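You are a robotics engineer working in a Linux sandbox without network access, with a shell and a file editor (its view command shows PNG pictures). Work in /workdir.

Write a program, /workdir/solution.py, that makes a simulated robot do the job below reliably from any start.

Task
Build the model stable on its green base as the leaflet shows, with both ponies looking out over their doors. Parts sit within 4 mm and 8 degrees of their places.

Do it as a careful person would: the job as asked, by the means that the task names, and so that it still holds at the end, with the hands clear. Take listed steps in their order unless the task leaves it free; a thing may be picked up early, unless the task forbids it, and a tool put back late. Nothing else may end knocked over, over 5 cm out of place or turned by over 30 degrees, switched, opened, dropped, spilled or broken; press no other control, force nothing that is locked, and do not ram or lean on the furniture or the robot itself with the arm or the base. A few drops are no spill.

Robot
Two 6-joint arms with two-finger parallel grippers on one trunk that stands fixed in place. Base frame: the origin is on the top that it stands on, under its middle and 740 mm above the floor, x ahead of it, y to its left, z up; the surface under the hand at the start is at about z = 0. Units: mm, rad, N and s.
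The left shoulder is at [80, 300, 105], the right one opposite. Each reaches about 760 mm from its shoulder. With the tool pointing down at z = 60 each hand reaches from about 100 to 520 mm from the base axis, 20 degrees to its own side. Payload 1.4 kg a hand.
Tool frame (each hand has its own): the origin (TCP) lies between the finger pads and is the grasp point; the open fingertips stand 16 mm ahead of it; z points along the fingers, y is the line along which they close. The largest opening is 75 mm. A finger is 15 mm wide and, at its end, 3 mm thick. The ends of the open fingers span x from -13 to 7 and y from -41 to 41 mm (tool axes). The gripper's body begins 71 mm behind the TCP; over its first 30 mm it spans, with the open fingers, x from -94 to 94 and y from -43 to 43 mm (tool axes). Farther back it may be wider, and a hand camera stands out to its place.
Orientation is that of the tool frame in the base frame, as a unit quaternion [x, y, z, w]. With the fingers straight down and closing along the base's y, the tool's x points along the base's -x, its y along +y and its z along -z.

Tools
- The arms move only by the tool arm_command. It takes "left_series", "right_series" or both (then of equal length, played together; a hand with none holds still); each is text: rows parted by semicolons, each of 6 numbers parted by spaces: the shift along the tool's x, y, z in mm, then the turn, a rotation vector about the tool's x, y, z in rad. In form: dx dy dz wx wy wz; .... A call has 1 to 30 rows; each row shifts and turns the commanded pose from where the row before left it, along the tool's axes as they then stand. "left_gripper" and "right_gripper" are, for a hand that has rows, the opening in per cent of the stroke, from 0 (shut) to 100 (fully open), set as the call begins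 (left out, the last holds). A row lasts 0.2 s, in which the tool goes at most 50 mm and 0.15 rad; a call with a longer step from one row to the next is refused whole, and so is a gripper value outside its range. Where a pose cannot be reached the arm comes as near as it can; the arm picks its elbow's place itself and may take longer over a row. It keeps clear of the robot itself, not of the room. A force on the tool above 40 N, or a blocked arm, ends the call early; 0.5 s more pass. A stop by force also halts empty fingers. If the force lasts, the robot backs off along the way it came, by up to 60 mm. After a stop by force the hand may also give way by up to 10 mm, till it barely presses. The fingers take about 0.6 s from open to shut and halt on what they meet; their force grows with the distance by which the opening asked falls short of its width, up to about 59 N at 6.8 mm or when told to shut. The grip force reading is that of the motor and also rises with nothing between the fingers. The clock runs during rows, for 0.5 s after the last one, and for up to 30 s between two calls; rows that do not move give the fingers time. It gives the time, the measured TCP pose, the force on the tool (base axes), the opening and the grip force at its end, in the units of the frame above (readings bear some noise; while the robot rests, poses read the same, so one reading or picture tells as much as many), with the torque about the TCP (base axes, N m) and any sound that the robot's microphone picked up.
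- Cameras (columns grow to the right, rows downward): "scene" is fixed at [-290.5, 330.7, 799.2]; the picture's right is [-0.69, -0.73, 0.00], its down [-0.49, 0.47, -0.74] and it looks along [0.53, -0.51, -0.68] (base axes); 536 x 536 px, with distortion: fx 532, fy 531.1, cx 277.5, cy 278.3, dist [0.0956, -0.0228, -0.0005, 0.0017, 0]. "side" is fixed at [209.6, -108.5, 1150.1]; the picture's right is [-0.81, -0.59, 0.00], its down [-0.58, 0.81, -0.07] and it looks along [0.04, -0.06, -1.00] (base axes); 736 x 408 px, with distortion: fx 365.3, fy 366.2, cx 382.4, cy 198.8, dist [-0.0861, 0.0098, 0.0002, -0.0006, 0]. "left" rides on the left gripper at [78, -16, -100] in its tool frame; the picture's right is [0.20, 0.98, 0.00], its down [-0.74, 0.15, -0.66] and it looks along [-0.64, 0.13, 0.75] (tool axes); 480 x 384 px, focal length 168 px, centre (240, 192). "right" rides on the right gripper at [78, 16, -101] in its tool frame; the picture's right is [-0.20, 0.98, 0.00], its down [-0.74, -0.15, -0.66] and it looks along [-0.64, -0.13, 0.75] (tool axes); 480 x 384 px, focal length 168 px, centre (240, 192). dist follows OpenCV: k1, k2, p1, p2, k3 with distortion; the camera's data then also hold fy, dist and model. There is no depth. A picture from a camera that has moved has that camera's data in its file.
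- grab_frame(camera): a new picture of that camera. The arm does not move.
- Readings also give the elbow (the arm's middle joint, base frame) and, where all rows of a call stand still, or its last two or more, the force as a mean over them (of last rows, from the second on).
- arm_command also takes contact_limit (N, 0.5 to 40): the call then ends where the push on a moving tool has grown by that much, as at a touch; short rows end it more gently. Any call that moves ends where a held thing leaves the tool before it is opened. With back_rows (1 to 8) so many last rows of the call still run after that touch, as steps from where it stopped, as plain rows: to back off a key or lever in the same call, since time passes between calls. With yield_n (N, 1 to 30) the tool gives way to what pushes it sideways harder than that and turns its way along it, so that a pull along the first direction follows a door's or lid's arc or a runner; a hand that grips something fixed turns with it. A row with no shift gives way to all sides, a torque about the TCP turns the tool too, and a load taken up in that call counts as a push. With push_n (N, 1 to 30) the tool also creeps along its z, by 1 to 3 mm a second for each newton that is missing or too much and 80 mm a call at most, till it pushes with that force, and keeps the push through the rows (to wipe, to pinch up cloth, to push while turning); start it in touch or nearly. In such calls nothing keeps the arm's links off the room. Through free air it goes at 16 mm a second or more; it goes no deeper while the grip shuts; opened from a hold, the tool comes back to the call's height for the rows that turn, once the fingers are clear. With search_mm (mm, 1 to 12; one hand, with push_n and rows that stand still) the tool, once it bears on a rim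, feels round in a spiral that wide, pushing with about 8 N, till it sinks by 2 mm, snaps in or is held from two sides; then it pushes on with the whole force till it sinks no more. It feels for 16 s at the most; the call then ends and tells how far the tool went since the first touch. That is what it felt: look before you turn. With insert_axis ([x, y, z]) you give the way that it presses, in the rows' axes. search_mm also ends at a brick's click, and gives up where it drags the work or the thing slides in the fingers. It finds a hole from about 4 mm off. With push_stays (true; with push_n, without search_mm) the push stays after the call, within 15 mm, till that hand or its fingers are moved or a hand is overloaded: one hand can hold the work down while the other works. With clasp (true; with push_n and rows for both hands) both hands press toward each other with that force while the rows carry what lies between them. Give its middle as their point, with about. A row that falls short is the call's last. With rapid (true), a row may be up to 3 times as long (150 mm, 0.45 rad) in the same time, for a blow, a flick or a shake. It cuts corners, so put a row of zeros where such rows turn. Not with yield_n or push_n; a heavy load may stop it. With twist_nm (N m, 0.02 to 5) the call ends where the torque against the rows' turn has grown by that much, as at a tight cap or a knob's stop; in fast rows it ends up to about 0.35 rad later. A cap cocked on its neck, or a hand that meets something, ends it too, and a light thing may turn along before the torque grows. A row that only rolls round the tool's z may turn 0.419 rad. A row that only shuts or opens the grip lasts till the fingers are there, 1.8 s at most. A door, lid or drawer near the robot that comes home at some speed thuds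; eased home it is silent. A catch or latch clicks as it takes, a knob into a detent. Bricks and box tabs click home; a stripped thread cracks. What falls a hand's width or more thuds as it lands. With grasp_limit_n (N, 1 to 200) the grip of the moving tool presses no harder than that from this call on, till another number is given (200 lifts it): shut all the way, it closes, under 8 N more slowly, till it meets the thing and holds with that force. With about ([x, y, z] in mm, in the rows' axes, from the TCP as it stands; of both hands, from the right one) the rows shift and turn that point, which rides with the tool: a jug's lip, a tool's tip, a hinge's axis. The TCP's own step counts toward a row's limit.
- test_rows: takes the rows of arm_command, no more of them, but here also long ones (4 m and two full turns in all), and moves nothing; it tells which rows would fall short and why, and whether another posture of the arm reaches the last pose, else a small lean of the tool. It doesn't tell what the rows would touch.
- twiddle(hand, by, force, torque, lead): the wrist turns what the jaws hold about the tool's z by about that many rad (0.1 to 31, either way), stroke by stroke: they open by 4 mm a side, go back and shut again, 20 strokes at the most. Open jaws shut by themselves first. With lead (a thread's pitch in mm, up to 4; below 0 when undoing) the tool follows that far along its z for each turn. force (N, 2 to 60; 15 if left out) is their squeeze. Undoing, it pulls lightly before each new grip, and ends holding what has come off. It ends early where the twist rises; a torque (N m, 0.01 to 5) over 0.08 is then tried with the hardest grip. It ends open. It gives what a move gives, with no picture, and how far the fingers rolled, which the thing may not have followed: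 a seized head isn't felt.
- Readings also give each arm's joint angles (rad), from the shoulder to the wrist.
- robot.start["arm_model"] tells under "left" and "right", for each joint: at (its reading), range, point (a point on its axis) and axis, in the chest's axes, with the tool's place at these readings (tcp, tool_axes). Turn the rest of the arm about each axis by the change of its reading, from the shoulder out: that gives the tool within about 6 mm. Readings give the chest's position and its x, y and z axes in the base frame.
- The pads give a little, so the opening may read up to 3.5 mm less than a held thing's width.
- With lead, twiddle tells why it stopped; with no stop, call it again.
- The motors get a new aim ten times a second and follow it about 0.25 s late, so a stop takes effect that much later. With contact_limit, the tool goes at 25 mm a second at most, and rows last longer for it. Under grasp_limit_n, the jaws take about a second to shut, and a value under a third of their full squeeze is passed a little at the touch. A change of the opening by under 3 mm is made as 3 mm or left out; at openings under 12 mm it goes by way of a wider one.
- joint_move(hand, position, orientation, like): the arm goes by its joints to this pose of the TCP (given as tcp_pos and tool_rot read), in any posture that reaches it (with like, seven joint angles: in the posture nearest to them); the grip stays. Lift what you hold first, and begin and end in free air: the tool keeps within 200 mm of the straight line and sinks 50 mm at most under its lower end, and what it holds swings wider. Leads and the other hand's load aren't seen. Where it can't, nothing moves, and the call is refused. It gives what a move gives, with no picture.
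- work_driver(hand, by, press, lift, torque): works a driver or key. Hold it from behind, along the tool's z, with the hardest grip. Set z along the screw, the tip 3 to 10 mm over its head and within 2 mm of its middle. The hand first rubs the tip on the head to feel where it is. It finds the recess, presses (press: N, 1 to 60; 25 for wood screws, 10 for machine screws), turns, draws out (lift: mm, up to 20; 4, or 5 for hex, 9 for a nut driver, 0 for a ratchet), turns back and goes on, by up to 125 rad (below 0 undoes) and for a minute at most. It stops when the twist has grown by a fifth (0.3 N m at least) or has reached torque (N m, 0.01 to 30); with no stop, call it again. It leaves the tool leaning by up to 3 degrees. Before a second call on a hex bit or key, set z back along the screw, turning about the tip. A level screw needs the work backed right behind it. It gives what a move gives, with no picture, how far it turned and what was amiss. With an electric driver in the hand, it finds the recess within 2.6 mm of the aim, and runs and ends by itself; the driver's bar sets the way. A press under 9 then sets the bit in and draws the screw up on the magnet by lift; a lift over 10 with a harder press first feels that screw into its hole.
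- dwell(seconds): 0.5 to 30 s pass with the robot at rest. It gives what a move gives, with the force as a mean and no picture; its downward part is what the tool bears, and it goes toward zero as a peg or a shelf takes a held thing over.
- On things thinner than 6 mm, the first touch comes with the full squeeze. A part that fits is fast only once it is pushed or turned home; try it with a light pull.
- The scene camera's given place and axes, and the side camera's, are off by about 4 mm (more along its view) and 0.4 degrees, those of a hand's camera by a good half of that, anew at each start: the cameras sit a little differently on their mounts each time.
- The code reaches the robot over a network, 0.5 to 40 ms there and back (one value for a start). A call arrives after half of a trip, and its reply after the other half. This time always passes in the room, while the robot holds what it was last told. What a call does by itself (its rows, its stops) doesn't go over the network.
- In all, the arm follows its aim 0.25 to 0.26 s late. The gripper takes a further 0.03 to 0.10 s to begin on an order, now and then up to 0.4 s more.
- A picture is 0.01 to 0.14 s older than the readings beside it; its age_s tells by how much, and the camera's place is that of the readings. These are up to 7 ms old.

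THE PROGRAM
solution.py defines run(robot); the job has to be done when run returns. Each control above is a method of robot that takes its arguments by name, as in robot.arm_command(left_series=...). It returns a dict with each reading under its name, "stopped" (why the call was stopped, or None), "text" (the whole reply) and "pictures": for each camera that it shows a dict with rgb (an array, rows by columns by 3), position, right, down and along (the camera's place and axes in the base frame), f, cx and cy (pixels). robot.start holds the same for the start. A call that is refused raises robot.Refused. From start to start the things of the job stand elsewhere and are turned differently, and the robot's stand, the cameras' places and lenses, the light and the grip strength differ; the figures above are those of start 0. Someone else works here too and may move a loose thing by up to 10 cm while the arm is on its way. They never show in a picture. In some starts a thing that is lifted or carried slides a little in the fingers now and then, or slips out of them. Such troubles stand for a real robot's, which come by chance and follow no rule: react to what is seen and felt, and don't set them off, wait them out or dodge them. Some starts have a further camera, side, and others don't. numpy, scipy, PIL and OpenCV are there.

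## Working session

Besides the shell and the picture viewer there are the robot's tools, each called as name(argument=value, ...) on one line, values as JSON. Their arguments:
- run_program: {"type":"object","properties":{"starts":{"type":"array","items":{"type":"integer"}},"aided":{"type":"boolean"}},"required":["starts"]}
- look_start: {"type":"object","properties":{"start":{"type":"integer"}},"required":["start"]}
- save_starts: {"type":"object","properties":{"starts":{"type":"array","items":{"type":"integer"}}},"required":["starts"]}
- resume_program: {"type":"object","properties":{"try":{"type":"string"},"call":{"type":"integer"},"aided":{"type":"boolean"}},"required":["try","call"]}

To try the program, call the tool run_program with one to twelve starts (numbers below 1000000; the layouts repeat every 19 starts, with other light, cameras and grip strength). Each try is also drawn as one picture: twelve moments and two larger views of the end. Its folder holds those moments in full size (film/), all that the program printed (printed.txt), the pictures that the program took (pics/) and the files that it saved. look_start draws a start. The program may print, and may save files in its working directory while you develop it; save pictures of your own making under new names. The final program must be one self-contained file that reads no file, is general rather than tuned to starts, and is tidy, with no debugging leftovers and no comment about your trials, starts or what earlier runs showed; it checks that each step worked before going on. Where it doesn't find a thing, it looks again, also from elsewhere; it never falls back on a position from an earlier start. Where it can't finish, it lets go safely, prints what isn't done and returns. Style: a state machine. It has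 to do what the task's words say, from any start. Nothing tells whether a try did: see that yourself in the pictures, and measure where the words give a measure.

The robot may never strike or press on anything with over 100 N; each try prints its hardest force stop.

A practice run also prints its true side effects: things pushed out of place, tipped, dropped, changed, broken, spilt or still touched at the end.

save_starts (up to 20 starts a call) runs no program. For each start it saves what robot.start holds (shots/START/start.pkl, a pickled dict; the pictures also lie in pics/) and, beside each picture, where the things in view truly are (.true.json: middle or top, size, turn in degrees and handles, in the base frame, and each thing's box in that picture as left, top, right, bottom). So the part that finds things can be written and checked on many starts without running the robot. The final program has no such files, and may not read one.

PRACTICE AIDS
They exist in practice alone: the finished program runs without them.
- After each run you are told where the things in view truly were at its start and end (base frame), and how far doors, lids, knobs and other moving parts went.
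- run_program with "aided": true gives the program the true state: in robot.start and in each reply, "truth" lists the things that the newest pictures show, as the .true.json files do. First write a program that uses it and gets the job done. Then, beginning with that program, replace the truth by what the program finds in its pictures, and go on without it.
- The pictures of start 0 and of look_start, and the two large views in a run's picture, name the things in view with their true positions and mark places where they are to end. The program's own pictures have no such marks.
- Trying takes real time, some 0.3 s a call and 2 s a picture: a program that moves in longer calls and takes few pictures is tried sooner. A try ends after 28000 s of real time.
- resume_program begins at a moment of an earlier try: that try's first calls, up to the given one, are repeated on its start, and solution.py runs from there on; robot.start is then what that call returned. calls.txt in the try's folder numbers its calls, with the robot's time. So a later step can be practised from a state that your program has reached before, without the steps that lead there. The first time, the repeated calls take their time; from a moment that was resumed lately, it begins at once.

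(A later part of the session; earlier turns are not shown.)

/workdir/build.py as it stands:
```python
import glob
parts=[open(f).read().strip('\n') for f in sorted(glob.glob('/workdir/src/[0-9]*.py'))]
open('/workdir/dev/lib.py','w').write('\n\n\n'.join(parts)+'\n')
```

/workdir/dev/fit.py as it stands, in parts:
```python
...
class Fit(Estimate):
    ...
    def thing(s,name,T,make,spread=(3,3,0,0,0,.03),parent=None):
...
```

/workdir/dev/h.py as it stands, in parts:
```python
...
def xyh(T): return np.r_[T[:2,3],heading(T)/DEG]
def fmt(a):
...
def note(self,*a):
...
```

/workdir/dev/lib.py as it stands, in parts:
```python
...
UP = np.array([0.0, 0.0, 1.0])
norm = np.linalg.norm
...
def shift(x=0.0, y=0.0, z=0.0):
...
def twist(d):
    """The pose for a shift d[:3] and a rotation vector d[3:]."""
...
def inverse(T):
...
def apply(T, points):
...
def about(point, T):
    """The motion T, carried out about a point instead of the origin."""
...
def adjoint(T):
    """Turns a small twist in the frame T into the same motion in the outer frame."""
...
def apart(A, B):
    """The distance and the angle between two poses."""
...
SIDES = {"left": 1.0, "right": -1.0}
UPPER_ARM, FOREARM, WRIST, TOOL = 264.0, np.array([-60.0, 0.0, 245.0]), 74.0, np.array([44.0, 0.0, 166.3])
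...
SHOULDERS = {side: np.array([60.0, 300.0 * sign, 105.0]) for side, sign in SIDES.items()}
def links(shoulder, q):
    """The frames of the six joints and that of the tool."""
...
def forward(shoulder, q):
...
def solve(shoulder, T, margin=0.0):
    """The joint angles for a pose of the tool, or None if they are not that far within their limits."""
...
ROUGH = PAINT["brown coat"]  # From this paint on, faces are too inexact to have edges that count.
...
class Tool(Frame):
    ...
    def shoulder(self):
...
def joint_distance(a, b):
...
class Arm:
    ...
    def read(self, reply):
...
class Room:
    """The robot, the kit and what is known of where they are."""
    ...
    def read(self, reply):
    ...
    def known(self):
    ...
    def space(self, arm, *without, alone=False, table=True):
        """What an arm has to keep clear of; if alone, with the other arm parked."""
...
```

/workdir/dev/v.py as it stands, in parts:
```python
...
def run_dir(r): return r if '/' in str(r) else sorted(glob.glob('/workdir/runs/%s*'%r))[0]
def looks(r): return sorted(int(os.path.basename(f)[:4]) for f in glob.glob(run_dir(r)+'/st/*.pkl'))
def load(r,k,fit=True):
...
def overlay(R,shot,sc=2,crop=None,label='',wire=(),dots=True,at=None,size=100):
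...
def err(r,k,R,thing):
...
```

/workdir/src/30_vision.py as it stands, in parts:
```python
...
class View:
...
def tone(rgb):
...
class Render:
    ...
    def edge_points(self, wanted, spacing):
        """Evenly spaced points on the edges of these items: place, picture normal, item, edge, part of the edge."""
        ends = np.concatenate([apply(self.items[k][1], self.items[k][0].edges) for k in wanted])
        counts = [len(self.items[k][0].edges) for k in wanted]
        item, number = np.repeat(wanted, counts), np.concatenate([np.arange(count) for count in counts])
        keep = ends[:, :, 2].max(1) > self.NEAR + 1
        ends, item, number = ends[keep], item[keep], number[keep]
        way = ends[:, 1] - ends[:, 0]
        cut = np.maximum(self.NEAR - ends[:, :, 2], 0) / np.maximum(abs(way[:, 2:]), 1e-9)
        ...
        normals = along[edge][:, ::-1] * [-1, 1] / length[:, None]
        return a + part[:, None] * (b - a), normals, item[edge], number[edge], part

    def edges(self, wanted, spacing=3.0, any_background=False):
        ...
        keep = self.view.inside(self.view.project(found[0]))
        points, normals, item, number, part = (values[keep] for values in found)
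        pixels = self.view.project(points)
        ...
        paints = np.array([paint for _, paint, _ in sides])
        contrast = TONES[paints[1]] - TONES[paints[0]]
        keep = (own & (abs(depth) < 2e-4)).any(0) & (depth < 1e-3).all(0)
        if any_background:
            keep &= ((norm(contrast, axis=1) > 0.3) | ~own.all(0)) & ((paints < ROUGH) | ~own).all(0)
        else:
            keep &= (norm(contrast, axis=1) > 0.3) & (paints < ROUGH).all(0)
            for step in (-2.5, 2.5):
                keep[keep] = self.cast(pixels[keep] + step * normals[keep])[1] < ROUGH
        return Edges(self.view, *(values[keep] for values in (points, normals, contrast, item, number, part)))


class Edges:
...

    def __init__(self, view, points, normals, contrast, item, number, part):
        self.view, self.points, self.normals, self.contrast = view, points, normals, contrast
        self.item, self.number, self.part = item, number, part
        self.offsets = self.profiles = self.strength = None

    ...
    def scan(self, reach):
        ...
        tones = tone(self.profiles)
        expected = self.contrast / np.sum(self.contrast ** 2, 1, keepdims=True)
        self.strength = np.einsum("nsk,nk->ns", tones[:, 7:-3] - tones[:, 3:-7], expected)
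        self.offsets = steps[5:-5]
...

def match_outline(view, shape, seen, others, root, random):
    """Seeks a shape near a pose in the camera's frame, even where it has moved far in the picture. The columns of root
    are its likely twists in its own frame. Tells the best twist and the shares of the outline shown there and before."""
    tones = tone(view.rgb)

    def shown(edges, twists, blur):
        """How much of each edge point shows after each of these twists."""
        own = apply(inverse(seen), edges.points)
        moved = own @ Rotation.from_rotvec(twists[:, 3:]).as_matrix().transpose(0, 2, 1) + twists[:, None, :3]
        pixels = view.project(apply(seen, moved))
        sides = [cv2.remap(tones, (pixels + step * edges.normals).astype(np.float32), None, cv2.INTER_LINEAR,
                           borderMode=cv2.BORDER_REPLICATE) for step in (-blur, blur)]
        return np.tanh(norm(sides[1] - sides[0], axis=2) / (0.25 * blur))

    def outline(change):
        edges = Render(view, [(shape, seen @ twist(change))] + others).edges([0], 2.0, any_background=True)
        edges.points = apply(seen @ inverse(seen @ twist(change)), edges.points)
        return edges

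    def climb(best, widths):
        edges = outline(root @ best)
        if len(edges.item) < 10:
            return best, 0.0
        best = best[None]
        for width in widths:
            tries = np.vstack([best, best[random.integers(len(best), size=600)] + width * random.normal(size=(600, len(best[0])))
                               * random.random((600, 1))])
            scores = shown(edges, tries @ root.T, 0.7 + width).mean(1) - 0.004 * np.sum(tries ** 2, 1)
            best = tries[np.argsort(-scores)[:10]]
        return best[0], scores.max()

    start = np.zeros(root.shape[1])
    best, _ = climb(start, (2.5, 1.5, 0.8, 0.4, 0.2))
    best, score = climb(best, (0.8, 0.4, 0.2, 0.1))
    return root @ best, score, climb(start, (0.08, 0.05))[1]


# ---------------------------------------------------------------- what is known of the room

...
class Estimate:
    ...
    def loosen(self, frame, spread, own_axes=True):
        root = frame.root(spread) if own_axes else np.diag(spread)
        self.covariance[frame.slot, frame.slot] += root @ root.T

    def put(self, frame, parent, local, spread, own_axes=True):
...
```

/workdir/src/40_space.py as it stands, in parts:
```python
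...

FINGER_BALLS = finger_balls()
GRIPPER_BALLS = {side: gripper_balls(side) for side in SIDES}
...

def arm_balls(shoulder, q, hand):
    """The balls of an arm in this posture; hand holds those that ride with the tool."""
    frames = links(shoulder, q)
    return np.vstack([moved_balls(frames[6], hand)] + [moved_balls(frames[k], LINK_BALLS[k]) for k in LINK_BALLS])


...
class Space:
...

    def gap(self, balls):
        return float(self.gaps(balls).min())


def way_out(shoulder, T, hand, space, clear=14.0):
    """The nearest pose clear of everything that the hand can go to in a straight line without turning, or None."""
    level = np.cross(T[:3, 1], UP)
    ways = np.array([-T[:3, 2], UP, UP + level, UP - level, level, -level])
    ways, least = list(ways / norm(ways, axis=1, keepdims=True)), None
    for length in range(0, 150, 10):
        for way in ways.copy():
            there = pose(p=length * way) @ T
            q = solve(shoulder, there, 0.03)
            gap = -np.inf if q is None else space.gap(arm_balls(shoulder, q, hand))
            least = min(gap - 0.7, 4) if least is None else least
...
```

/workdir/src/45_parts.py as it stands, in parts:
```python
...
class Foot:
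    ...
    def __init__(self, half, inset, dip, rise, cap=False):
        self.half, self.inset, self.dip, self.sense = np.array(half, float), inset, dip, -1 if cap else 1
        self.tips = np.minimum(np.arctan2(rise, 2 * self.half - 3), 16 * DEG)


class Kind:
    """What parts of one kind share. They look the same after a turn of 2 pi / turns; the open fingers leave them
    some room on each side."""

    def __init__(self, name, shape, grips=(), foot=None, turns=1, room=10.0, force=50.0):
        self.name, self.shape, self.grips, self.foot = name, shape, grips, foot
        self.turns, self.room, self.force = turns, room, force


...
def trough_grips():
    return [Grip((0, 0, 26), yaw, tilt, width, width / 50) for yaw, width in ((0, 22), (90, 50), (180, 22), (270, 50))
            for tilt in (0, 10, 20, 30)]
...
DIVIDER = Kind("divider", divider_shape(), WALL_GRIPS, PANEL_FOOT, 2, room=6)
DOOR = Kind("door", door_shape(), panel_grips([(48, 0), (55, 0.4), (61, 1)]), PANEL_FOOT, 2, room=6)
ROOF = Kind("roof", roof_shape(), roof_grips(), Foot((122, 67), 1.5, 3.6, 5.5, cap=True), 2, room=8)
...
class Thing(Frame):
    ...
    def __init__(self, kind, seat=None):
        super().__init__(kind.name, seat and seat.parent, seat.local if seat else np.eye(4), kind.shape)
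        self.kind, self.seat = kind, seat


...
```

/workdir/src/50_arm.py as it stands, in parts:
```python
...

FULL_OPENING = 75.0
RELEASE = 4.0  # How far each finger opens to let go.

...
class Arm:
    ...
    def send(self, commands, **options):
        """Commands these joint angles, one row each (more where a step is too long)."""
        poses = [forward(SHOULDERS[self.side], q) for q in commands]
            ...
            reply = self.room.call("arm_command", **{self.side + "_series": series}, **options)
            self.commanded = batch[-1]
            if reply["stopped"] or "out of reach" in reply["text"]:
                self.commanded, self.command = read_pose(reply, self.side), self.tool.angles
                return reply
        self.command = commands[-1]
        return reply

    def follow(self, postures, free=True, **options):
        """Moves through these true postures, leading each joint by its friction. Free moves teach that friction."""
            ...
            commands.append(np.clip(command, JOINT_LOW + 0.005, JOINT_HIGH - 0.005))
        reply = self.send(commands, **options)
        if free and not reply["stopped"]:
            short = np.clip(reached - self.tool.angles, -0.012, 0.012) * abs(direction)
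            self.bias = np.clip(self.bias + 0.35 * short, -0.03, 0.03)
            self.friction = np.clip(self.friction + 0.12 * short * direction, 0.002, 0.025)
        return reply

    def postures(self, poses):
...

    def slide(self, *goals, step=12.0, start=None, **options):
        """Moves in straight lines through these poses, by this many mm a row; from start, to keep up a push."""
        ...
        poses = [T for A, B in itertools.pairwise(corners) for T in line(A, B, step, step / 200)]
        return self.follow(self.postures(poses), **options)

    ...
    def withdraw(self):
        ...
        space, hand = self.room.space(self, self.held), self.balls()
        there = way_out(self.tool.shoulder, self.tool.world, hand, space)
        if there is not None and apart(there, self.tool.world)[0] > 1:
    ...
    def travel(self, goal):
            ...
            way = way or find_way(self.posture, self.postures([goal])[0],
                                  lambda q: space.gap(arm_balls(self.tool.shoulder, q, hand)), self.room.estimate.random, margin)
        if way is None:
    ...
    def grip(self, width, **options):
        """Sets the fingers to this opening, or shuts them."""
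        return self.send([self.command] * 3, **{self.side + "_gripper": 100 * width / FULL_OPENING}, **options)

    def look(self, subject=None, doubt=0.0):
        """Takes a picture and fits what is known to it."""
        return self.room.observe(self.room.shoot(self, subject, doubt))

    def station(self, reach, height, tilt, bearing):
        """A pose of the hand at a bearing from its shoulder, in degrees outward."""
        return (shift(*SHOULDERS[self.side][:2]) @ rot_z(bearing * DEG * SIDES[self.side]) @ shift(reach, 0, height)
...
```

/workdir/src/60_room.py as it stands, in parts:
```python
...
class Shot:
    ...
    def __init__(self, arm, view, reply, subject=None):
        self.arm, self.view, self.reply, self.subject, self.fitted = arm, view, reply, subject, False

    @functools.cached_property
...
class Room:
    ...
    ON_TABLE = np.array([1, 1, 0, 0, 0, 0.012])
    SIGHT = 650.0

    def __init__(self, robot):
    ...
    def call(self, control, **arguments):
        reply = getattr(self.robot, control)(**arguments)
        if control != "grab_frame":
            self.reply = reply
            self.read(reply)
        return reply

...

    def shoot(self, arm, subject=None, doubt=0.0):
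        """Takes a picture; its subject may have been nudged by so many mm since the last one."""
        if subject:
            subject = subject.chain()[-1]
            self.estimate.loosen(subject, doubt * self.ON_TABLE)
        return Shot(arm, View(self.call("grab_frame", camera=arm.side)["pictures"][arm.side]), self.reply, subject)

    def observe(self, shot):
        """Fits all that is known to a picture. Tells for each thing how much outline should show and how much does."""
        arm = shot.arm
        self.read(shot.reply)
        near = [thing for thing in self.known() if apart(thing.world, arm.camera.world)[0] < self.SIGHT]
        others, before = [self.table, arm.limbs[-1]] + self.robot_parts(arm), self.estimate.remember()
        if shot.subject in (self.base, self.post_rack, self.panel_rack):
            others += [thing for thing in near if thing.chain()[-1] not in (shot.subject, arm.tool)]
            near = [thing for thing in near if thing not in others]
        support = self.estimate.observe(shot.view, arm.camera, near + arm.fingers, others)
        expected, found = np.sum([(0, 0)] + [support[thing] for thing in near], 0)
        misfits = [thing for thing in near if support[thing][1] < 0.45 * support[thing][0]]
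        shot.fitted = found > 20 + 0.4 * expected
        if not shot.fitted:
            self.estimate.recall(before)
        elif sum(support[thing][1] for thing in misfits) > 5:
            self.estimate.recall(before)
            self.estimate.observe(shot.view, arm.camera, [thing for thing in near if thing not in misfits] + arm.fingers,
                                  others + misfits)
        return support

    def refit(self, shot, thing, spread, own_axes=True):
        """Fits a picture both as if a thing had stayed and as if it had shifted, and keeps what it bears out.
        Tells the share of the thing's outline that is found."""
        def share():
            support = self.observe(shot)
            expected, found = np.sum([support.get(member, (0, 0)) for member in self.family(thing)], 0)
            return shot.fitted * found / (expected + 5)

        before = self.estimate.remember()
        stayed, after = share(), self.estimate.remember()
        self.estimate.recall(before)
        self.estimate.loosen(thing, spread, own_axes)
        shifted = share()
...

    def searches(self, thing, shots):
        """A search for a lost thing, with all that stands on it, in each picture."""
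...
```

View /workdir/tmp/m.png

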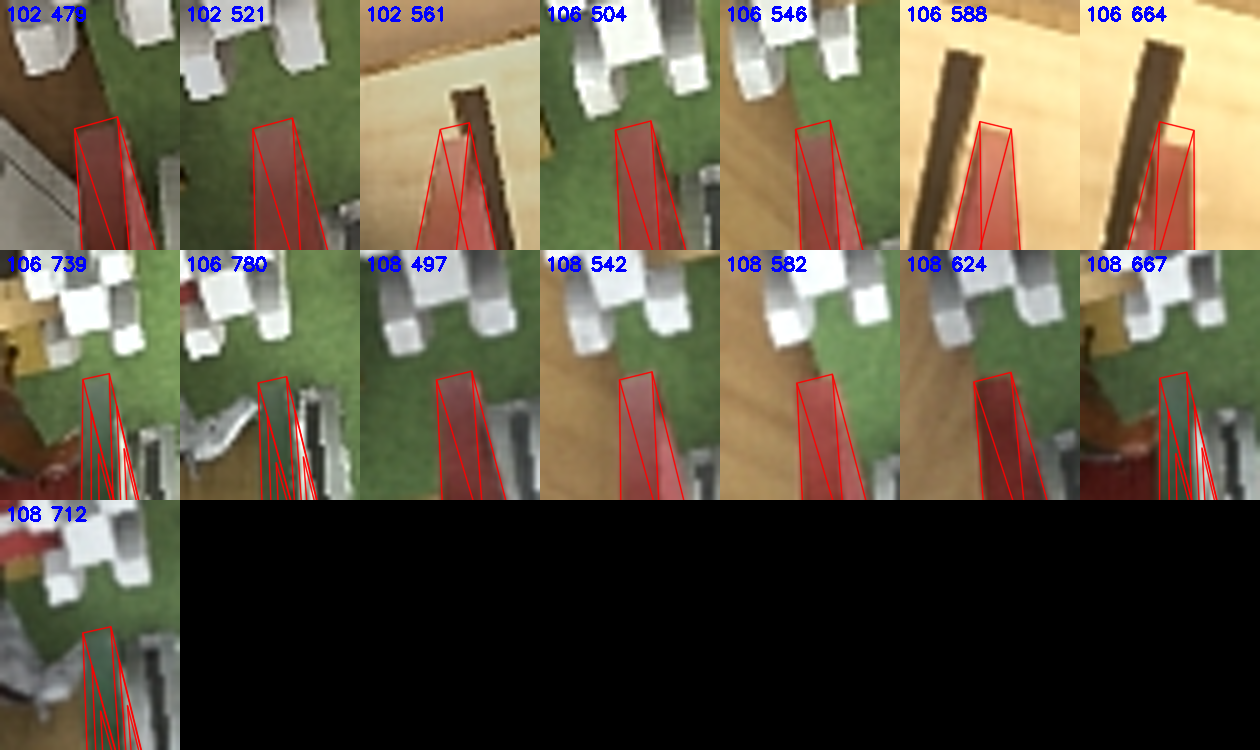

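```bash
cd /workdir; python - <<'E'
s=open('src/30_vision.py').read()
a=s.index('def match_outline');b=s.index('# ---------------------------------------------------------------- what is known of the room')
s=s[:a]+'''def match_outline(view, shape, seen, others, root, random):
    """Seeks a shape near a pose in the camera's frame, even where it has moved far in the picture. The columns of root
    are its likely twists in its own frame. Tells the best twist and how much more of the outline shows after it."""
    tones = tone(view.rgb)

    def shown(edges, own, twists, blur):
        """How well each edge point shows, with the right paints on its sides, after each of these twists."""
        moved = own @ Rotation.from_rotvec(twists[:, 3:]).as_matrix().transpose(0, 2, 1) + twists[:, None, :3]
        pixels = view.project(apply(seen, moved))
        sides = np.array([cv2.remap(tones, (pixels + step * edges.normals).astype(np.float32), None, cv2.INTER_LINEAR,
                                    borderMode=cv2.BORDER_REPLICATE) for step in (-blur, blur)])
        paints = edges.paints.T[:, None]
        miss = np.sum(((sides - TONES[paints]) * (0.7, 0.7, 0.4)) ** 2, -1) * (paints < ROUGH)
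        return np.tanh(norm(sides[1] - sides[0], axis=2) / (0.4 * blur)) / np.prod(1 + miss, 0)

    def climb(best, widths):
        T = seen @ twist(root @ best)
        edges = Render(view, [(shape, T)] + others).edges([0], 1.5, any_background=True)
        if len(edges.item) < 20:
            return best, 0.0
        own, best = apply(inverse(T), edges.points), best[None]
        weights = (0.3 + norm(edges.slopes() @ adjoint(T) @ root, axis=1)) ** 0.7
        for width in widths:
            steps = width * random.normal(size=(400, root.shape[1])) * random.random((400, 1))
            tries = np.vstack([best, best[random.integers(len(best), size=400)] + steps])
            scores = shown(edges, own, tries @ root.T, 0.8 + 0.6 * width) @ weights / weights.sum()
            scores -= 0.002 * np.sum(tries ** 2, 1)
            best = tries[np.argsort(-scores)[:10]]
        return best[0], scores.max()

    best = start = np.zeros(root.shape[1])
    for widths in ((2.5, 1.5, 0.8, 0.4, 0.2), (0.8, 0.4, 0.2, 0.1), (0.1, 0.05)):
        best, score = climb(best, widths)
    return root @ best, score - climb(start, (0.1, 0.05))[1]


'''+s[b:]
s=s.replace('''        contrast = TONES[paints[1]] - TONES[paints[0]]
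        keep = (own & (abs(depth) < 2e-4)).any(0) & (depth < 1e-3).all(0)
        if any_background:
            keep &= ((norm(contrast, axis=1) > 0.3) | ~own.all(0)) & ((paints < ROUGH) | ~own).all(0)
        else:
            keep &= (norm(contrast, axis=1) > 0.3) & (paints < ROUGH).all(0)
''','''        distinct = norm(TONES[paints[1]] - TONES[paints[0]], axis=1) > 0.3
        keep = (own & (abs(depth) < 2e-4)).any(0) & (depth < 1e-3).all(0)
        if any_background:
            keep &= (distinct | (paints >= ROUGH).any(0)) & ((paints < ROUGH) | ~own).all(0)
        else:
            keep &= distinct & (paints < ROUGH).all(0)
''')
s=s.replace("(points, normals, contrast, item, number, part)))","(points, normals, paints.T, item)))")
s=s.replace('''    def __init__(self, view, points, normals, contrast, item, number, part):
        self.view, self.points, self.normals, self.contrast = view, points, normals, contrast
        self.item, self.number, self.part = item, number, part
''','''    def __init__(self, view, points, normals, paints, item):
        self.view, self.points, self.normals, self.paints, self.item = view, points, normals, paints, item
''')
s=s.replace('''        expected = self.contrast / np.sum(self.contrast ** 2, 1, keepdims=True)
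''','''        contrast = TONES[self.paints[:, 1]] - TONES[self.paints[:, 0]]
        expected = contrast / np.sum(contrast ** 2, 1, keepdims=True)
''')
s=s.replace("""place, picture normal, item, edge, part of the edge.""","""place, normal in the picture, item.""")
s=s.replace('''        counts = [len(self.items[k][0].edges) for k in wanted]
        item, number = np.repeat(wanted, counts), np.concatenate([np.arange(count) for count in counts])
        keep = ends[:, :, 2].max(1) > self.NEAR + 1
        ends, item, number = ends[keep], item[keep], number[keep]
''','''        item = np.repeat(wanted, [len(self.items[k][0].edges) for k in wanted])
        keep = ends[:, :, 2].max(1) > self.NEAR + 1
        ends, item = ends[keep], item[keep]
''')
s=s.replace("normals, item[edge], number[edge], part\n","normals, item[edge]\n")
s=s.replace("points, normals, item, number, part = (values[keep]","points, normals, item = (values[keep]")
open('src/30_vision.py','w').write(s)
E
python build.py; cat > tmp/s6.py <<'E'
from v import *
Room.note=lambda *a:0
def seek(R,shot):
    arm=shot.arm;t=arm.held;back=inverse(arm.camera.world)
    root=adjoint(inverse(t.local))[:,[0,2,4]]*(3,3,.05)
    return match_outline(shot.view,t.shape,back@t.world,[(f.shape,back@f.world) for f in arm.fingers+[R.table]+[x for x in R.known() if x is not t]],root,R.estimate.random)
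for r in sys.argv[1:]:
    L={int(l.split()[0]):l.split()[1] for l in open(run_dir(r)+'/log.txt') if l[0].isdigit() and l.split()[1] in('hold','in','hover','dip','push','righted','lower')}
    n=0;t0=time.time();last=None
    for k in looks(r):
        if k not in L: continue
        R,shot=load(r,k,False);t=shot.arm.held;n+=1
        if L[k]!='in' and last is not None: t.local=last[0]@inverse(last[1])@t.local
        raw0=load(r,k,False)[1].arm.held.local
        d,g=seek(R,shot);e0=err(r,k,R,t).split('|')[-1][9:]
        if g>.02:
            t.local=t.local@twist(d)
            print(r[-3:],k,L[k],t.name,'%.2f'%g,fmt(d[[0,1,2,3,4]]*[1,1,1,57,57]),e0,'->',err(r,k,R,t).split('|')[-1][9:])
        last=(t.local,raw0)
    print(n,(time.time()-t0)/n)
E
./r tmp/s6.py 026_start102 > tmp/o1.txt & ./r tmp/s6.py 026_start108 > tmp/o2.txt; wait; cut -c1-125 tmp/o1.txt tmp/o2.txt
```

```text
102 103 in brown pony 0.05 [2.8 -0.0 5.3 -0.0 -1.3]  [2.2 2.2 -1.8] -0.3 ->  [1.3 0.4 3.7] -0.3
102 172 in post 0.03 [3.6 -0.0 -0.4 -0.0 -3.2]  [1.2 3.5 1.6] 0.5 ->  [1.2 3.2 1.1] 0.5
102 175 hold post 0.12 [-5.5 -0.0 0.3 -0.0 4.3]  [1.9 0.1 -1.1] -1.2 ->  [2.9 -0.3 -1.3] -1.9
102 240 in post 0.05 [-1.6 0.0 0.1 0.0 1.7]  [0.7 2.2 0.9] 0.4 ->  [0.7 2.0 1.0] 0.4
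102 243 hold post 0.07 [2.8 -0.0 0.5 -0.0 -2.6]  [2.8 -1.1 -0.1] -2.9 ->  [2.7 -1.3 0.3] -2.6
102 255 hover post 0.07 [-2.9 -0.0 -1.4 -0.0 1.8]  [2.1 -1.0 2.3] -2.8 ->  [2.9 -0.9 0.7] -3.0
102 332 in post 0.06 [-1.6 0.0 -1.3 0.0 1.5]  [0.4 2.9 1.4] 0.3 ->  [0.4 3.0 0.1] 0.3
102 372 hold post 0.04 [-0.9 -0.0 -1.4 -0.0 0.5]  [2.4 -1.6 0.4] -2.8 ->  [2.5 -1.2 -1.0] -2.9
102 409 hold post 0.03 [-1.2 -0.0 -1.3 -0.0 0.7]  [2.7 -0.5 0.7] -2.6 ->  [2.9 -0.2 -0.6] -2.7
102 475 in wall 0.04 [1.4 0.0 2.0 0.0 -1.1]  [3.2 1.7 -0.6] 0.2 ->  [3.6 1.8 1.4] 0.2
102 479 hold wall 0.05 [0.4 -0.0 -1.6 0.0 0.4]  [1.6 1.3 1.6] 0.4 ->  [2.0 2.1 0.0] 0.4
102 518 in wall 0.02 [0.3 0.0 1.4 0.0 -0.3]  [4.1 1.1 -0.0] 0.1 ->  [4.2 1.2 1.3] 0.1
102 521 hold wall 0.03 [0.3 -0.0 -1.5 0.0 0.6]  [2.1 -1.2 0.7] -0.0 ->  [3.0 -1.7 -0.7] -0.0
102 592 in wall 0.21 [3.9 0.0 -9.7 0.0 -4.4]  [4.3 1.4 10.8] 0.0 ->  [4.3 1.4 1.0] 0.0
102 596 hold wall 0.11 [-1.7 -0.0 -1.7 -0.0 3.0]  [1.4 0.5 -1.1] -0.8 ->  [2.0 1.5 -2.7] -0.9
102 616 lower wall 0.02 [4.2 0.1 2.0 0.0 -1.8]  [0.8 2.4 -3.6] -0.1 ->  [1.9 4.7 -1.5] -0.0
143 0.23598860693978263
108 70 in trough 0.35 [-2.2 0.0 3.8 0.0 1.3]  -> 
108 74 hold trough 0.36 [1.7 -0.0 -3.5 0.0 -0.4]  -> 
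108 108 hover brown pony 0.03 [1.3 -0.0 2.4 -0.0 0.2]  [-0.1 -1.0 -1.0] 0.1 ->  [-1.4 -1.5 1.4] 0.1
108 110 lower brown pony 0.03 [-2.0 -0.0 -0.5 -0.0 0.5]  [-0.9 -1.5 2.2] 0.1 ->  [0.6 -0.9 1.6] 0.1
108 129 in brown pony 0.03 [1.5 -0.0 4.0 -0.0 -0.4]  [1.6 1.0 -2.0] 0.1 ->  [0.6 0.6 2.1] 0.1
108 134 hover brown pony 0.05 [-2.1 0.0 1.1 0.0 0.4]  [-1.8 2.3 3.2] -0.1 ->  [-0.7 0.8 4.1] -0.2
108 140 righted brown pony 0.05 [-0.8 -0.0 -3.2 -0.0 -0.9]  [-1.3 0.9 4.9] -0.6 ->  [-0.3 -0.1 1.7] -0.6
108 144 hover brown pony 0.39 [3.0 -0.0 -0.7 -0.0 -0.9]  [2.3 -1.7 3.0] -0.5 ->  [0.7 0.1 2.7] -0.4
108 200 in grey pony 0.05 [0.8 -0.0 4.0 -0.0 -0.2]  [0.9 -0.2 -2.0] 0.1 ->  [0.3 -0.5 2.0] 0.1
108 203 hold grey pony 0.06 [2.3 0.0 1.0 0.0 -0.3]  [1.4 1.1 1.4] -0.5 ->  [-0.1 2.4 2.5] -0.5
108 215 lower grey pony 0.02 [-1.4 -0.0 -2.0 -0.0 0.4]  [-0.5 1.8 3.9] 0.5 ->  [0.3 1.0 1.9] 0.5
108 234 in post 0.02 [3.5 -0.0 0.0 -0.0 -1.7]  [-0.7 3.1 1.7] 0.7 ->  [-0.8 1.2 1.7] 0.7
108 237 hold post 0.10 [-4.5 -0.0 0.5 -0.0 2.9]  [0.2 -1.0 0.7] 2.2 ->  [1.2 0.1 0.7] 2.6
108 245 righted post 0.02 [1.3 -0.0 -1.1 0.0 -1.1]  [2.0 1.1 0.3] -0.7 ->  [1.9 1.0 -0.8] -0.7
108 279 righted post 0.02 [-0.2 -0.0 -0.1 -0.0 0.8]  [0.9 2.2 -0.3] -0.2 ->  [0.5 1.9 -0.4] -0.2
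108 303 in post 0.05 [-1.2 0.0 -1.9 0.0 0.5]  [-0.0 3.1 1.8] 1.2 ->  [-0.0 3.8 -0.1] 1.2
108 340 in post 0.02 [-2.0 0.0 -0.7 0.0 1.8]  [-0.5 3.2 0.7] 0.2 ->  [-0.5 3.3 -0.1] 0.2
108 352 righted post 0.05 [5.6 0.1 0.0 0.1 -3.9]  [1.0 1.0 -0.0] -0.2 ->  [-0.2 -0.2 -0.2] -0.2
108 376 in post 0.03 [3.8 -0.0 -0.9 -0.0 -2.6]  [-1.1 2.9 1.1] -0.6 ->  [-1.1 1.8 0.1] -0.6
108 380 hold post 0.08 [-5.5 -0.0 -0.5 -0.0 3.9]  [0.7 -1.0 0.5] -2.9 ->  [1.8 -1.7 -0.6] -3.5
108 416 in post 0.02 [2.4 -0.0 1.5 -0.0 -3.1]  [0.5 2.8 1.0] 0.3 ->  [0.5 3.6 2.4] 0.3
108 420 hold post 0.03 [-4.4 -0.0 -2.7 -0.0 4.2]  [1.2 -1.7 0.5] -2.1 ->  [1.1 -0.5 -2.1] -2.8
108 434 righted post 0.07 [6.4 0.1 -0.8 0.1 -3.4]  [2.8 -2.7 -0.9] -0.5 ->  [0.7 -0.6 -1.9] -0.5
108 494 in wall 0.04 [1.0 0.0 1.8 0.0 -0.5]  [2.5 -0.1 0.3] 0.1 ->  [3.1 -0.0 2.0] 0.1
108 505 hover wall 0.02 [0.6 0.0 -0.9 0.0 -0.7]  [1.0 -0.6 1.5] 0.1 ->  [1.1 -0.6 0.6] 0.1
108 578 in wall 0.17 [1.6 0.0 5.1 0.0 -0.8]  [2.2 -0.4 -4.2] 0.1 ->  [3.1 -0.3 0.9] 0.1
108 584 hover wall 0.12 [0.7 0.0 -3.1 0.0 -1.5]  [2.0 1.5 5.3] -0.1 ->  [1.4 0.9 2.3] -0.1
158 0.19820757908157155
```

```bash
cd /workdir; ./r - <<'E'
from v import *
ims=[]
r='026_start111'
for k in (124,129):
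    R,shot=load(r,k,True);t=kind(R,'grey pony')[0];print(err(r,k,R,t),xyh(t.world))
    ims.append(overlay(R,shot,4,at=apply(t.world,(0,0,30)),size=(150,150),label='%s %d'%(r[-3:],k),dots=True,wire=[t]))
mont(ims,2)
hit,free=pickle.load(open('tmp/selfhit.pkl','rb'))
print(np.percentile([q[2] for s,q,_ in hit if norm(forward(SHOULDERS[s],q)[:2,3])>150],[0,1,5,50])*100)
E
```

```text
true [162.0, -343.0, 39.0] yaw 91.0 tilt 0 | est-true [1.7 0.2 -0.0] -0.9 [ 163.7 -348.3   90.1]
true [162.0, -343.0, 39.0] yaw 91.0 tilt 0 | est-true [1.7 -0.7 -0.0] -0.6 [ 163.7 -349.2   90.4]
[222.5 223.8 226.8 234.9]
```

View /workdir/tmp/m.png

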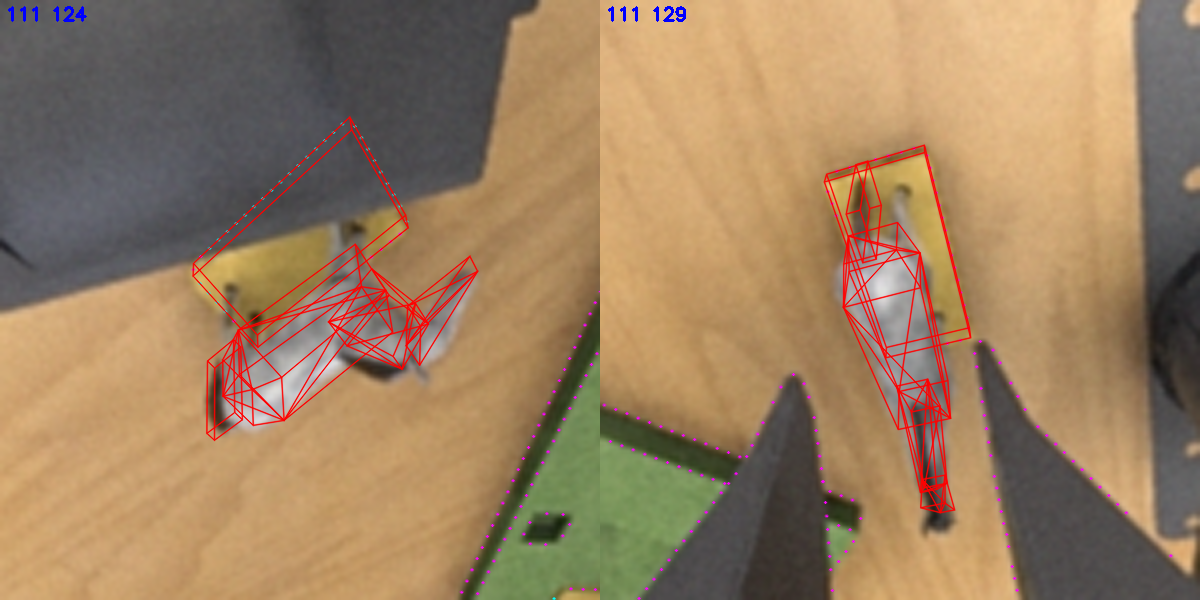

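```bash
cd /workdir; python - <<'E'
s=open('src/40_space.py').read()
s=s.replace('''def arm_balls(shoulder, q, hand):
    """The balls of an arm in this posture; hand holds those that ride with the tool."""
    frames = links(shoulder, q)
    return np.vstack([moved_balls(frames[6], hand)] + [moved_balls(frames[k], LINK_BALLS[k]) for k in LINK_BALLS])
''','''OPEN_HANDS = {side: hand_balls(side, FULL_OPENING) for side in SIDES}


def own_gap(tool, q):
    """How far the hand is from where the robot keeps it off its own upper arm and shoulder."""
    if q[2] < 1.9:
        return np.inf
    frames = links(np.array([0, 0, SHOULDERS[tool.side][2]]), tool.read_angles(q))
    balls = moved_balls(frames[6], OPEN_HANDS[tool.side])
    along = apply(inverse(frames[1]), balls[:, :3])
    along[:, 2] -= np.clip(along[:, 2], 0, UPPER_ARM)
    foot = np.maximum(abs(balls[:, :3]) - (40, 100, 52), 0)
    return np.min(np.minimum(norm(along, axis=1) - 49, norm(foot, axis=1) - 10) - balls[:, 3])
''')
s=s.replace('''    def gap(self, balls):
        return float(self.gaps(balls).min())
''','''    def gap(self, balls):
        return float(self.gaps(balls).min())

    def arm_gaps(self, tool, q, hand):
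        """The gaps of an arm in this posture, beginning with those of the balls that ride with the tool."""
        frames = links(tool.shoulder, q)
        balls = [moved_balls(frames[6], hand)] + [moved_balls(frames[k], LINK_BALLS[k]) for k in LINK_BALLS]
        return np.append(self.gaps(np.vstack(balls)), 2 * own_gap(tool, q))

    def arm_gap(self, tool, q, hand):
        return float(self.arm_gaps(tool, q, hand).min())
''')
s=s.replace('''def way_out(shoulder, T, hand, space, clear=14.0):''','''def way_out(tool, T, hand, space, clear=14.0):''')
s=s.replace('''np.array([-T[:3, 2], UP, UP + level''','''np.array([UP, -T[:3, 2], UP + level''')
s=s.replace('''            q = solve(shoulder, there, 0.03)
            gap = -np.inf if q is None else space.gap(arm_balls(shoulder, q, hand))''','''            q = solve(tool.shoulder, there, 0.03)
            gap = -np.inf if q is None else space.arm_gap(tool, q, hand)''')
s=s.replace('''FINGER_BALLS = finger_balls()''','''FULL_OPENING = 75.0
FINGER_BALLS = finger_balls()''')
open('src/40_space.py','w').write(s)
s=open('src/50_arm.py').read()
s=s.replace("FULL_OPENING = 75.0\n","")
s=s.replace("way_out(self.tool.shoulder,","way_out(self.tool,")
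s=s.replace("space.gap(arm_balls(self.tool.shoulder, q, hand))","space.arm_gap(self.tool, q, hand)")
s=s.replace("if space.arm_gap(self.tool, q, hand) > 25:","if space.arm_gap(self.tool, q, hand) > 25 and own_gap(self.tool, q) > 25:")
open('src/50_arm.py','w').write(s)
E
grep -n "arm_balls\|way_out" src/*.py dev/fake.py; cat tmp/layouts.json | head -c 600; cat dev/off.py | head -40
```

```text
src/40_space.py:122:def way_out(tool, T, hand, space, clear=14.0):
src/50_arm.py:118:        there = way_out(self.tool, self.tool.world, hand, space)
src/70_plan.py:25:            gaps = self.spaces[arm].gaps(arm_balls(arm.tool.shoulder, q, hand))
src/70_plan.py:43:        return way_out(arm.tool.shoulder, world @ grip.pose, hand_balls(arm.side, grip.width + 2 * room_to_open), space)
src/80_handling.py:128:        gap = self.room.space(arm, self.thing).gap(arm_balls(arm.tool.shoulder, postures[0], arm.balls(loaded=False)))
dev/fake.py:26:                g=sp.gaps(arm_balls(SHOULDERS[a],s.q[a],hand));nf=2*len(FINGER_BALLS)
dev/fake.py:27:                if g[nf:].min()<0 or (g[:nf].min()<(0 if op>s.width else -4) and s.width not in (57.6,7.6)): b=arm_balls(SHOULDERS[a],s.q[a],hand)[g.argmin()];s.job.room.note('TOUCH',float(g[:nf].min()),float(g[nf:].min()),b)
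{"0": {"base": [254.2973376873212, -213.64132680418098, 1.8762240891770847], "panel rack": [246.19918606757338, 65.2143606328029, -9.51437517341875], "roof": [367.4938454856031, -514.8909506495413, -97.0724429564821], "post rack": [449.17736342442157, 25.670551351152458, -87.08440725203278], "leaflet": [539.6845833396246, -273.1650012521426, 0.053877538066753626], "trough": [190.4403952947007, -651.9472483590621, -10.921069985503765], "brown pony": [69.7690098845597, -602.0049252010392, 5.678850112673908], "grey pony": [114.97930834977768, -405.21718584970165, -141.89313528014165]}, "1": {"bas# offline helpers on the survey logs
import sys,glob,pickle,time,os
os.environ.setdefault('OPENBLAS_NUM_THREADS','1')
sys.path.insert(0,'/workdir/dev');sys.path.insert(0,'/workdir/tmp')
from lib import *
from truth import truth
from mont import mont
np.set_printoptions(precision=1,suppress=True,linewidth=170)
ALL=[n for n in range(19) if n!=15]
def down(p,yaw,tilt): return shift(*p)@rot_z(yaw)@rot_y(np.pi-tilt)
def d6(T): return untwist(T)*[1,1,1,1/DEG,1/DEG,1/DEG]
def xyh(T): return np.r_[T[:2,3],heading(T)/DEG]
def fake(start,h,q,op):
    r=dict(start);s=-SIDES[h]
    r[h+'_joint angles']=[s*q[0],q[1],0,q[2],q[3],s*q[4]+np.pi/2,s*q[5]];r[h+'_opening']=op;return r
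class Rb: pass
def survey_log(n):
    L=pickle.load(open(glob.glob('/workdir/runs/01[345]_start%d/survey.pkl'%n)[0],'rb'))
    st=pickle.load(open('/workdir/shots/%d/start.pkl'%n,'rb'));st={k:v for k,v in st.items() if k!='pictures'};out=[];r=st
    if n==7: L=[L[i] for i in (0,1,2,3,6,7,8,9,10,11,12,15,16,17)]
    rb=Rb();rb.start=st;R=Room(rb)
    for i,(h,q,op,p) in enumerate(L):
        if i==7: r=fake(r,'left',solve(SHOULDERS['left'],shift(60,300)@rot_z(60*DEG)@down((200,0,200),0,15*DEG)),30)
        r=fake(r,h,q,op);out.append(Shot(R.arms[h=='right'],View(p),r));out[-1].i=i
    R.reply=fake(r,'right',solve(SHOULDERS['right'],shift(60,-300)@rot_z(-60*DEG)@down((200,0,200),0,15*DEG)),30)
    return R,out
def overlay(R,shot,sc=2,crop=None,label='',allpts=False):
    arm,view=shot.arm,shot.view;R.read(shot.reply)
    edges=R.estimate.expected_edges(view,arm.camera,R.known()+arm.fingers,[R.table,arm.limbs[-1]]+R.robot_parts(arm))
    im=cv2.resize(view.rgb[...,::-1].astype('u1'),None,fx=sc,fy=sc,interpolation=cv2.INTER_CUBIC)
    P=lambda uv:tuple(np.round(((uv+.5)*sc-.5)*8).astype(int).tolist())
    if len(edges.item):
        edges.scan(2);off,q=edges.locate(np.zeros(len(edges.item)),1.5)
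        for uv,o,g in zip(view.project(edges.points),off,q):
            cv2.circle(im,P(uv),6,(255,0,255) if abs(o)<1 and g>.25 else (255,255,0),-1,cv2.LINE_AA,3)
    for f in (allpts or []):
        E=apply(inverse(arm.camera.world)@f.world,f.shape.edges)
        for a,b in E[(E[:,:,2]>10).all(1)]: cv2.line(im,P(view.project(a)),P(view.project(b)),(0,0,255),1,cv2.LINE_AA,3)
    x,y,w,h=crop or (0,0,480,270);im=im[int(y*sc):int((y+h)*sc),int(x*sc):int((x+w)*sc)].copy();cv2.putText(im,str(label),(5,20),0,.7,(0,0,255),2);return im
```

```bash
cd /workdir; python - <<'E'
s=open('src/45_parts.py').read()
s=s.replace('''        self.tips = np.minimum(np.arctan2(rise, 2 * self.half - 3), 16 * DEG)

''','''        self.tips = np.minimum(np.arctan2(rise, 2 * self.half - 3), 16 * DEG)
        self.corners = sorted({(x, y * int(self.half[1] > 0)) for x in (1, -1) for y in (1, -1)})

    def tipped(self, corner, inset, height, part=1.0):
        """The part's pose over the seat's rim, with that corner low, so far inside its place and so high."""
        about_y, about_x = part * self.tips * corner * (1, -1)
        return (shift(*np.multiply(corner, -inset * self.sense), height)
                @ about(np.r_[self.half * corner, 0], twist((0, 0, 0, about_x, about_y, 0))))

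''')
s=s.replace('''    some room on each side."""

    def __init__(self, name, shape, grips=(), foot=None, turns=1, room=10.0, force=50.0):
        self.name, self.shape, self.grips, self.foot = name, shape, grips, foot
        self.turns, self.room, self.force = turns, room, force
''','''    some room on each side; they are let go at a drop above their seat's floor."""

    def __init__(self, name, shape, grips=(), foot=None, turns=1, room=10.0, force=50.0, drop=0.0):
        self.name, self.shape, self.grips, self.foot = name, shape, grips, foot
        self.turns, self.room, self.force, self.drop = turns, room, force, drop
''')
s=s.replace('''panel_grips([(48, 0), (55, 0.4), (61, 1)]), PANEL_FOOT, 2, room=6)''','''panel_grips([(42, 0), (49, 0.3), (56, 1)]), PANEL_FOOT, 2, room=6, drop=16)''')
s=s.replace('''Grip((0, 0, 26), yaw, tilt, width''','''Grip((0, 0, 24.5), yaw, tilt, width''')
s=s.replace('''        self.kind, self.seat = kind, seat
''','''        self.kind, self.seat, self.failures = kind, seat, []
''')
open('src/45_parts.py','w').write(s)

s=open('src/50_arm.py').read()
s=s.replace('''            self.commanded = batch[-1]
            if reply["stopped"] or "out of reach" in reply["text"]:
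                self.commanded, self.command = read_pose(reply, self.side), self.tool.angles
                return reply
        self.command = commands[-1]
        return reply
''','''            self.commanded, self.command = batch[-1], commands[-1]
            whole = not reply["stopped"] and "out of reach" not in reply["text"]
            if not whole:
                self.commanded, self.command = read_pose(reply, self.side), self.tool.angles
            if self.held and self.opening < 1.2:
                raise Trouble(f"the {self.held.name} slipped out of the fingers")
            if not whole:
                return False
        return True
''')
s=s.replace('''one row each (more where a step is too long)."""''','''one row each (more where a step is too long). Tells whether all rows ran."""''')
s=s.replace('''        reply = self.send(commands, **options)
        if free and not reply["stopped"]:
''','''        whole = self.send(commands)
        if free and not whole and joint_distance(self.posture, postures[-1]) > 12:
            raise Trouble(f"the {self.side} hand was stopped on its way")
        if free and whole:
''')
s=s.replace('''0.002, 0.025)
        return reply
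''','''0.002, 0.025)
''')
s=s.replace("def follow(self, postures, free=True, **options):","def follow(self, postures, free=True):")
s=s.replace("def slide(self, *goals, step=12.0, start=None, **options):","def slide(self, *goals, step=12.0, start=None, free=True):")
s=s.replace("        return self.follow(self.postures(poses), **options)","        self.follow(self.postures(poses), free)")
s=s.replace("        return self.send([self.command] * 3, **{","        self.send([self.command] * 3, **{")
s=s.replace('''        """Takes a picture and fits what is known to it."""
        return self.room.observe(self.room.shoot(self, subject, doubt))
''','''        """Takes a picture and fits what is known to it."""
        shot = self.room.shoot(self, subject, doubt)
        self.room.observe(shot)
        return shot
''')
open('src/50_arm.py','w').write(s)

s=open('src/60_room.py').read()
s=s.replace('''        self.arm, self.view, self.reply, self.subject, self.fitted = arm, view, reply, subject, False
''','''        self.arm, self.view, self.reply, self.subject = arm, view, reply, subject
        self.support, self.fitted = {}, False

    def outline(self, *things):
        """How many points of these things' outlines should show, and how many of them do."""
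        return np.sum([(0, 0)] + [self.support.get(thing, (0, 0)) for thing in things], 0)

    def share(self, *things):
        expected, found = self.outline(*things)
        return self.fitted * found / (expected + 5)

    def belies(self, *things):
        """Whether it shows that these things are not where they are thought to be."""
        expected, found = self.outline(*things)
        return found < 0.35 * expected - 2
''')
s=s.replace('''        reply = getattr(self.robot, control)(**arguments)
''','''        try:
            reply = getattr(self.robot, control)(**arguments)
        except self.robot.Refused as refusal:
            raise Trouble(f"the robot refused a call ({refusal})") from None
''')
a=s.index('    def shoot(self');b=s.index('    def searches(')
s=s[:a]+'''    def shoot(self, arm, subject=None, doubt=0.0):
        """Takes a picture; its subject may have been nudged by so many mm since the last one."""
        if subject:
            subject = subject.chain()[-1]
            self.estimate.loosen(subject, doubt * self.ON_TABLE)
        shot = Shot(arm, View(self.call("grab_frame", camera=arm.side)["pictures"][arm.side]), self.reply, subject)
        if arm.held:
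            self.track(shot, arm.held, adjoint(inverse(arm.held.local)) * self.SLIDE)
        return shot

    def track(self, shot, thing, root):
        """Follows a thing that may have slid or sunk far; the columns of root are its likely twists in its own frame."""
        back, root = inverse(shot.arm.camera.world), root[:, root.any(0)]
        others = [(other.shape, back @ other.world) for other in self.known() + shot.arm.fingers + [self.table]
                  if other is not thing]
        change, gain = match_outline(shot.view, thing.shape, back @ thing.world, others, root, self.estimate.random)
        if gain > 0.07:
            self.note("TRACK", thing, gain, twist(change))
            thing.local = thing.local @ twist(change)
            self.estimate.widen(thing, 0.5 * adjoint(thing.local) @ root)

    def observe(self, shot):
        """Fits all that is known to a picture, leaving out what does not agree with it."""
        arm = shot.arm
        self.read(shot.reply)
        near = [thing for thing in self.known() if apart(thing.world, arm.camera.world)[0] < self.SIGHT]
        others, before = [self.table, arm.limbs[-1]] + self.robot_parts(arm), self.estimate.remember()
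        if shot.subject in (self.base, self.post_rack, self.panel_rack):
            others += [thing for thing in near if thing.chain()[-1] not in (shot.subject, arm.tool)]
            near = [thing for thing in near if thing not in others]
        shot.support = support = self.estimate.observe(shot.view, arm.camera, near + arm.fingers, others)
        expected, found = shot.outline(*near)
        misfits = [thing for thing in near if support[thing][1] < 0.45 * support[thing][0]]
        shot.fitted = found > 20 + 0.4 * expected
        if not shot.fitted:
            self.estimate.recall(before)
        elif shot.outline(*misfits)[1] > 5:
            self.estimate.recall(before)
            self.estimate.observe(shot.view, arm.camera, [thing for thing in near if thing not in misfits] + arm.fingers,
                                  others + misfits)

    def refit(self, shot, thing, spread, own_axes=True):
        """Fits a picture both as if a thing had stayed and as if it had shifted, and keeps what it bears out."""
        before, family = self.estimate.remember(), self.family(thing)
        self.observe(shot)
        stayed, after, result = shot.share(*family), self.estimate.remember(), (shot.support, shot.fitted)
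        self.estimate.recall(before)
        self.estimate.loosen(thing, spread, own_axes)
        self.observe(shot)
        self.note("refit", thing, stayed, shot.share(*family))
        if shot.share(*family) < stayed + 0.08:
            self.estimate.recall(after)
            shot.support, shot.fitted = result

'''+s[b:]
s=s.replace('''    SIGHT = 650.0
''','''    SLIDE = np.array([3, 0, 3, 0, 0.05, 0])
    SIGHT = 650.0
''')
s=s.replace('''                support = self.observe(shot)
                outline += np.sum([support.get(member, (0, 0)) for member in self.family(thing)], 0)
''','''                self.observe(shot)
                outline += shot.outline(*self.family(thing))
''')
open('src/60_room.py','w').write(s)

s=open('src/30_vision.py').read()
s=s.replace('''        root = frame.root(spread) if own_axes else np.diag(spread)
        self.covariance[frame.slot, frame.slot] += root @ root.T
''','''        self.widen(frame, frame.root(spread) if own_axes else np.diag(spread))

    def widen(self, frame, root):
        self.covariance[frame.slot, frame.slot] += root @ root.T
''')
open('src/30_vision.py','w').write(s)
E
```

```text
(no output)
```

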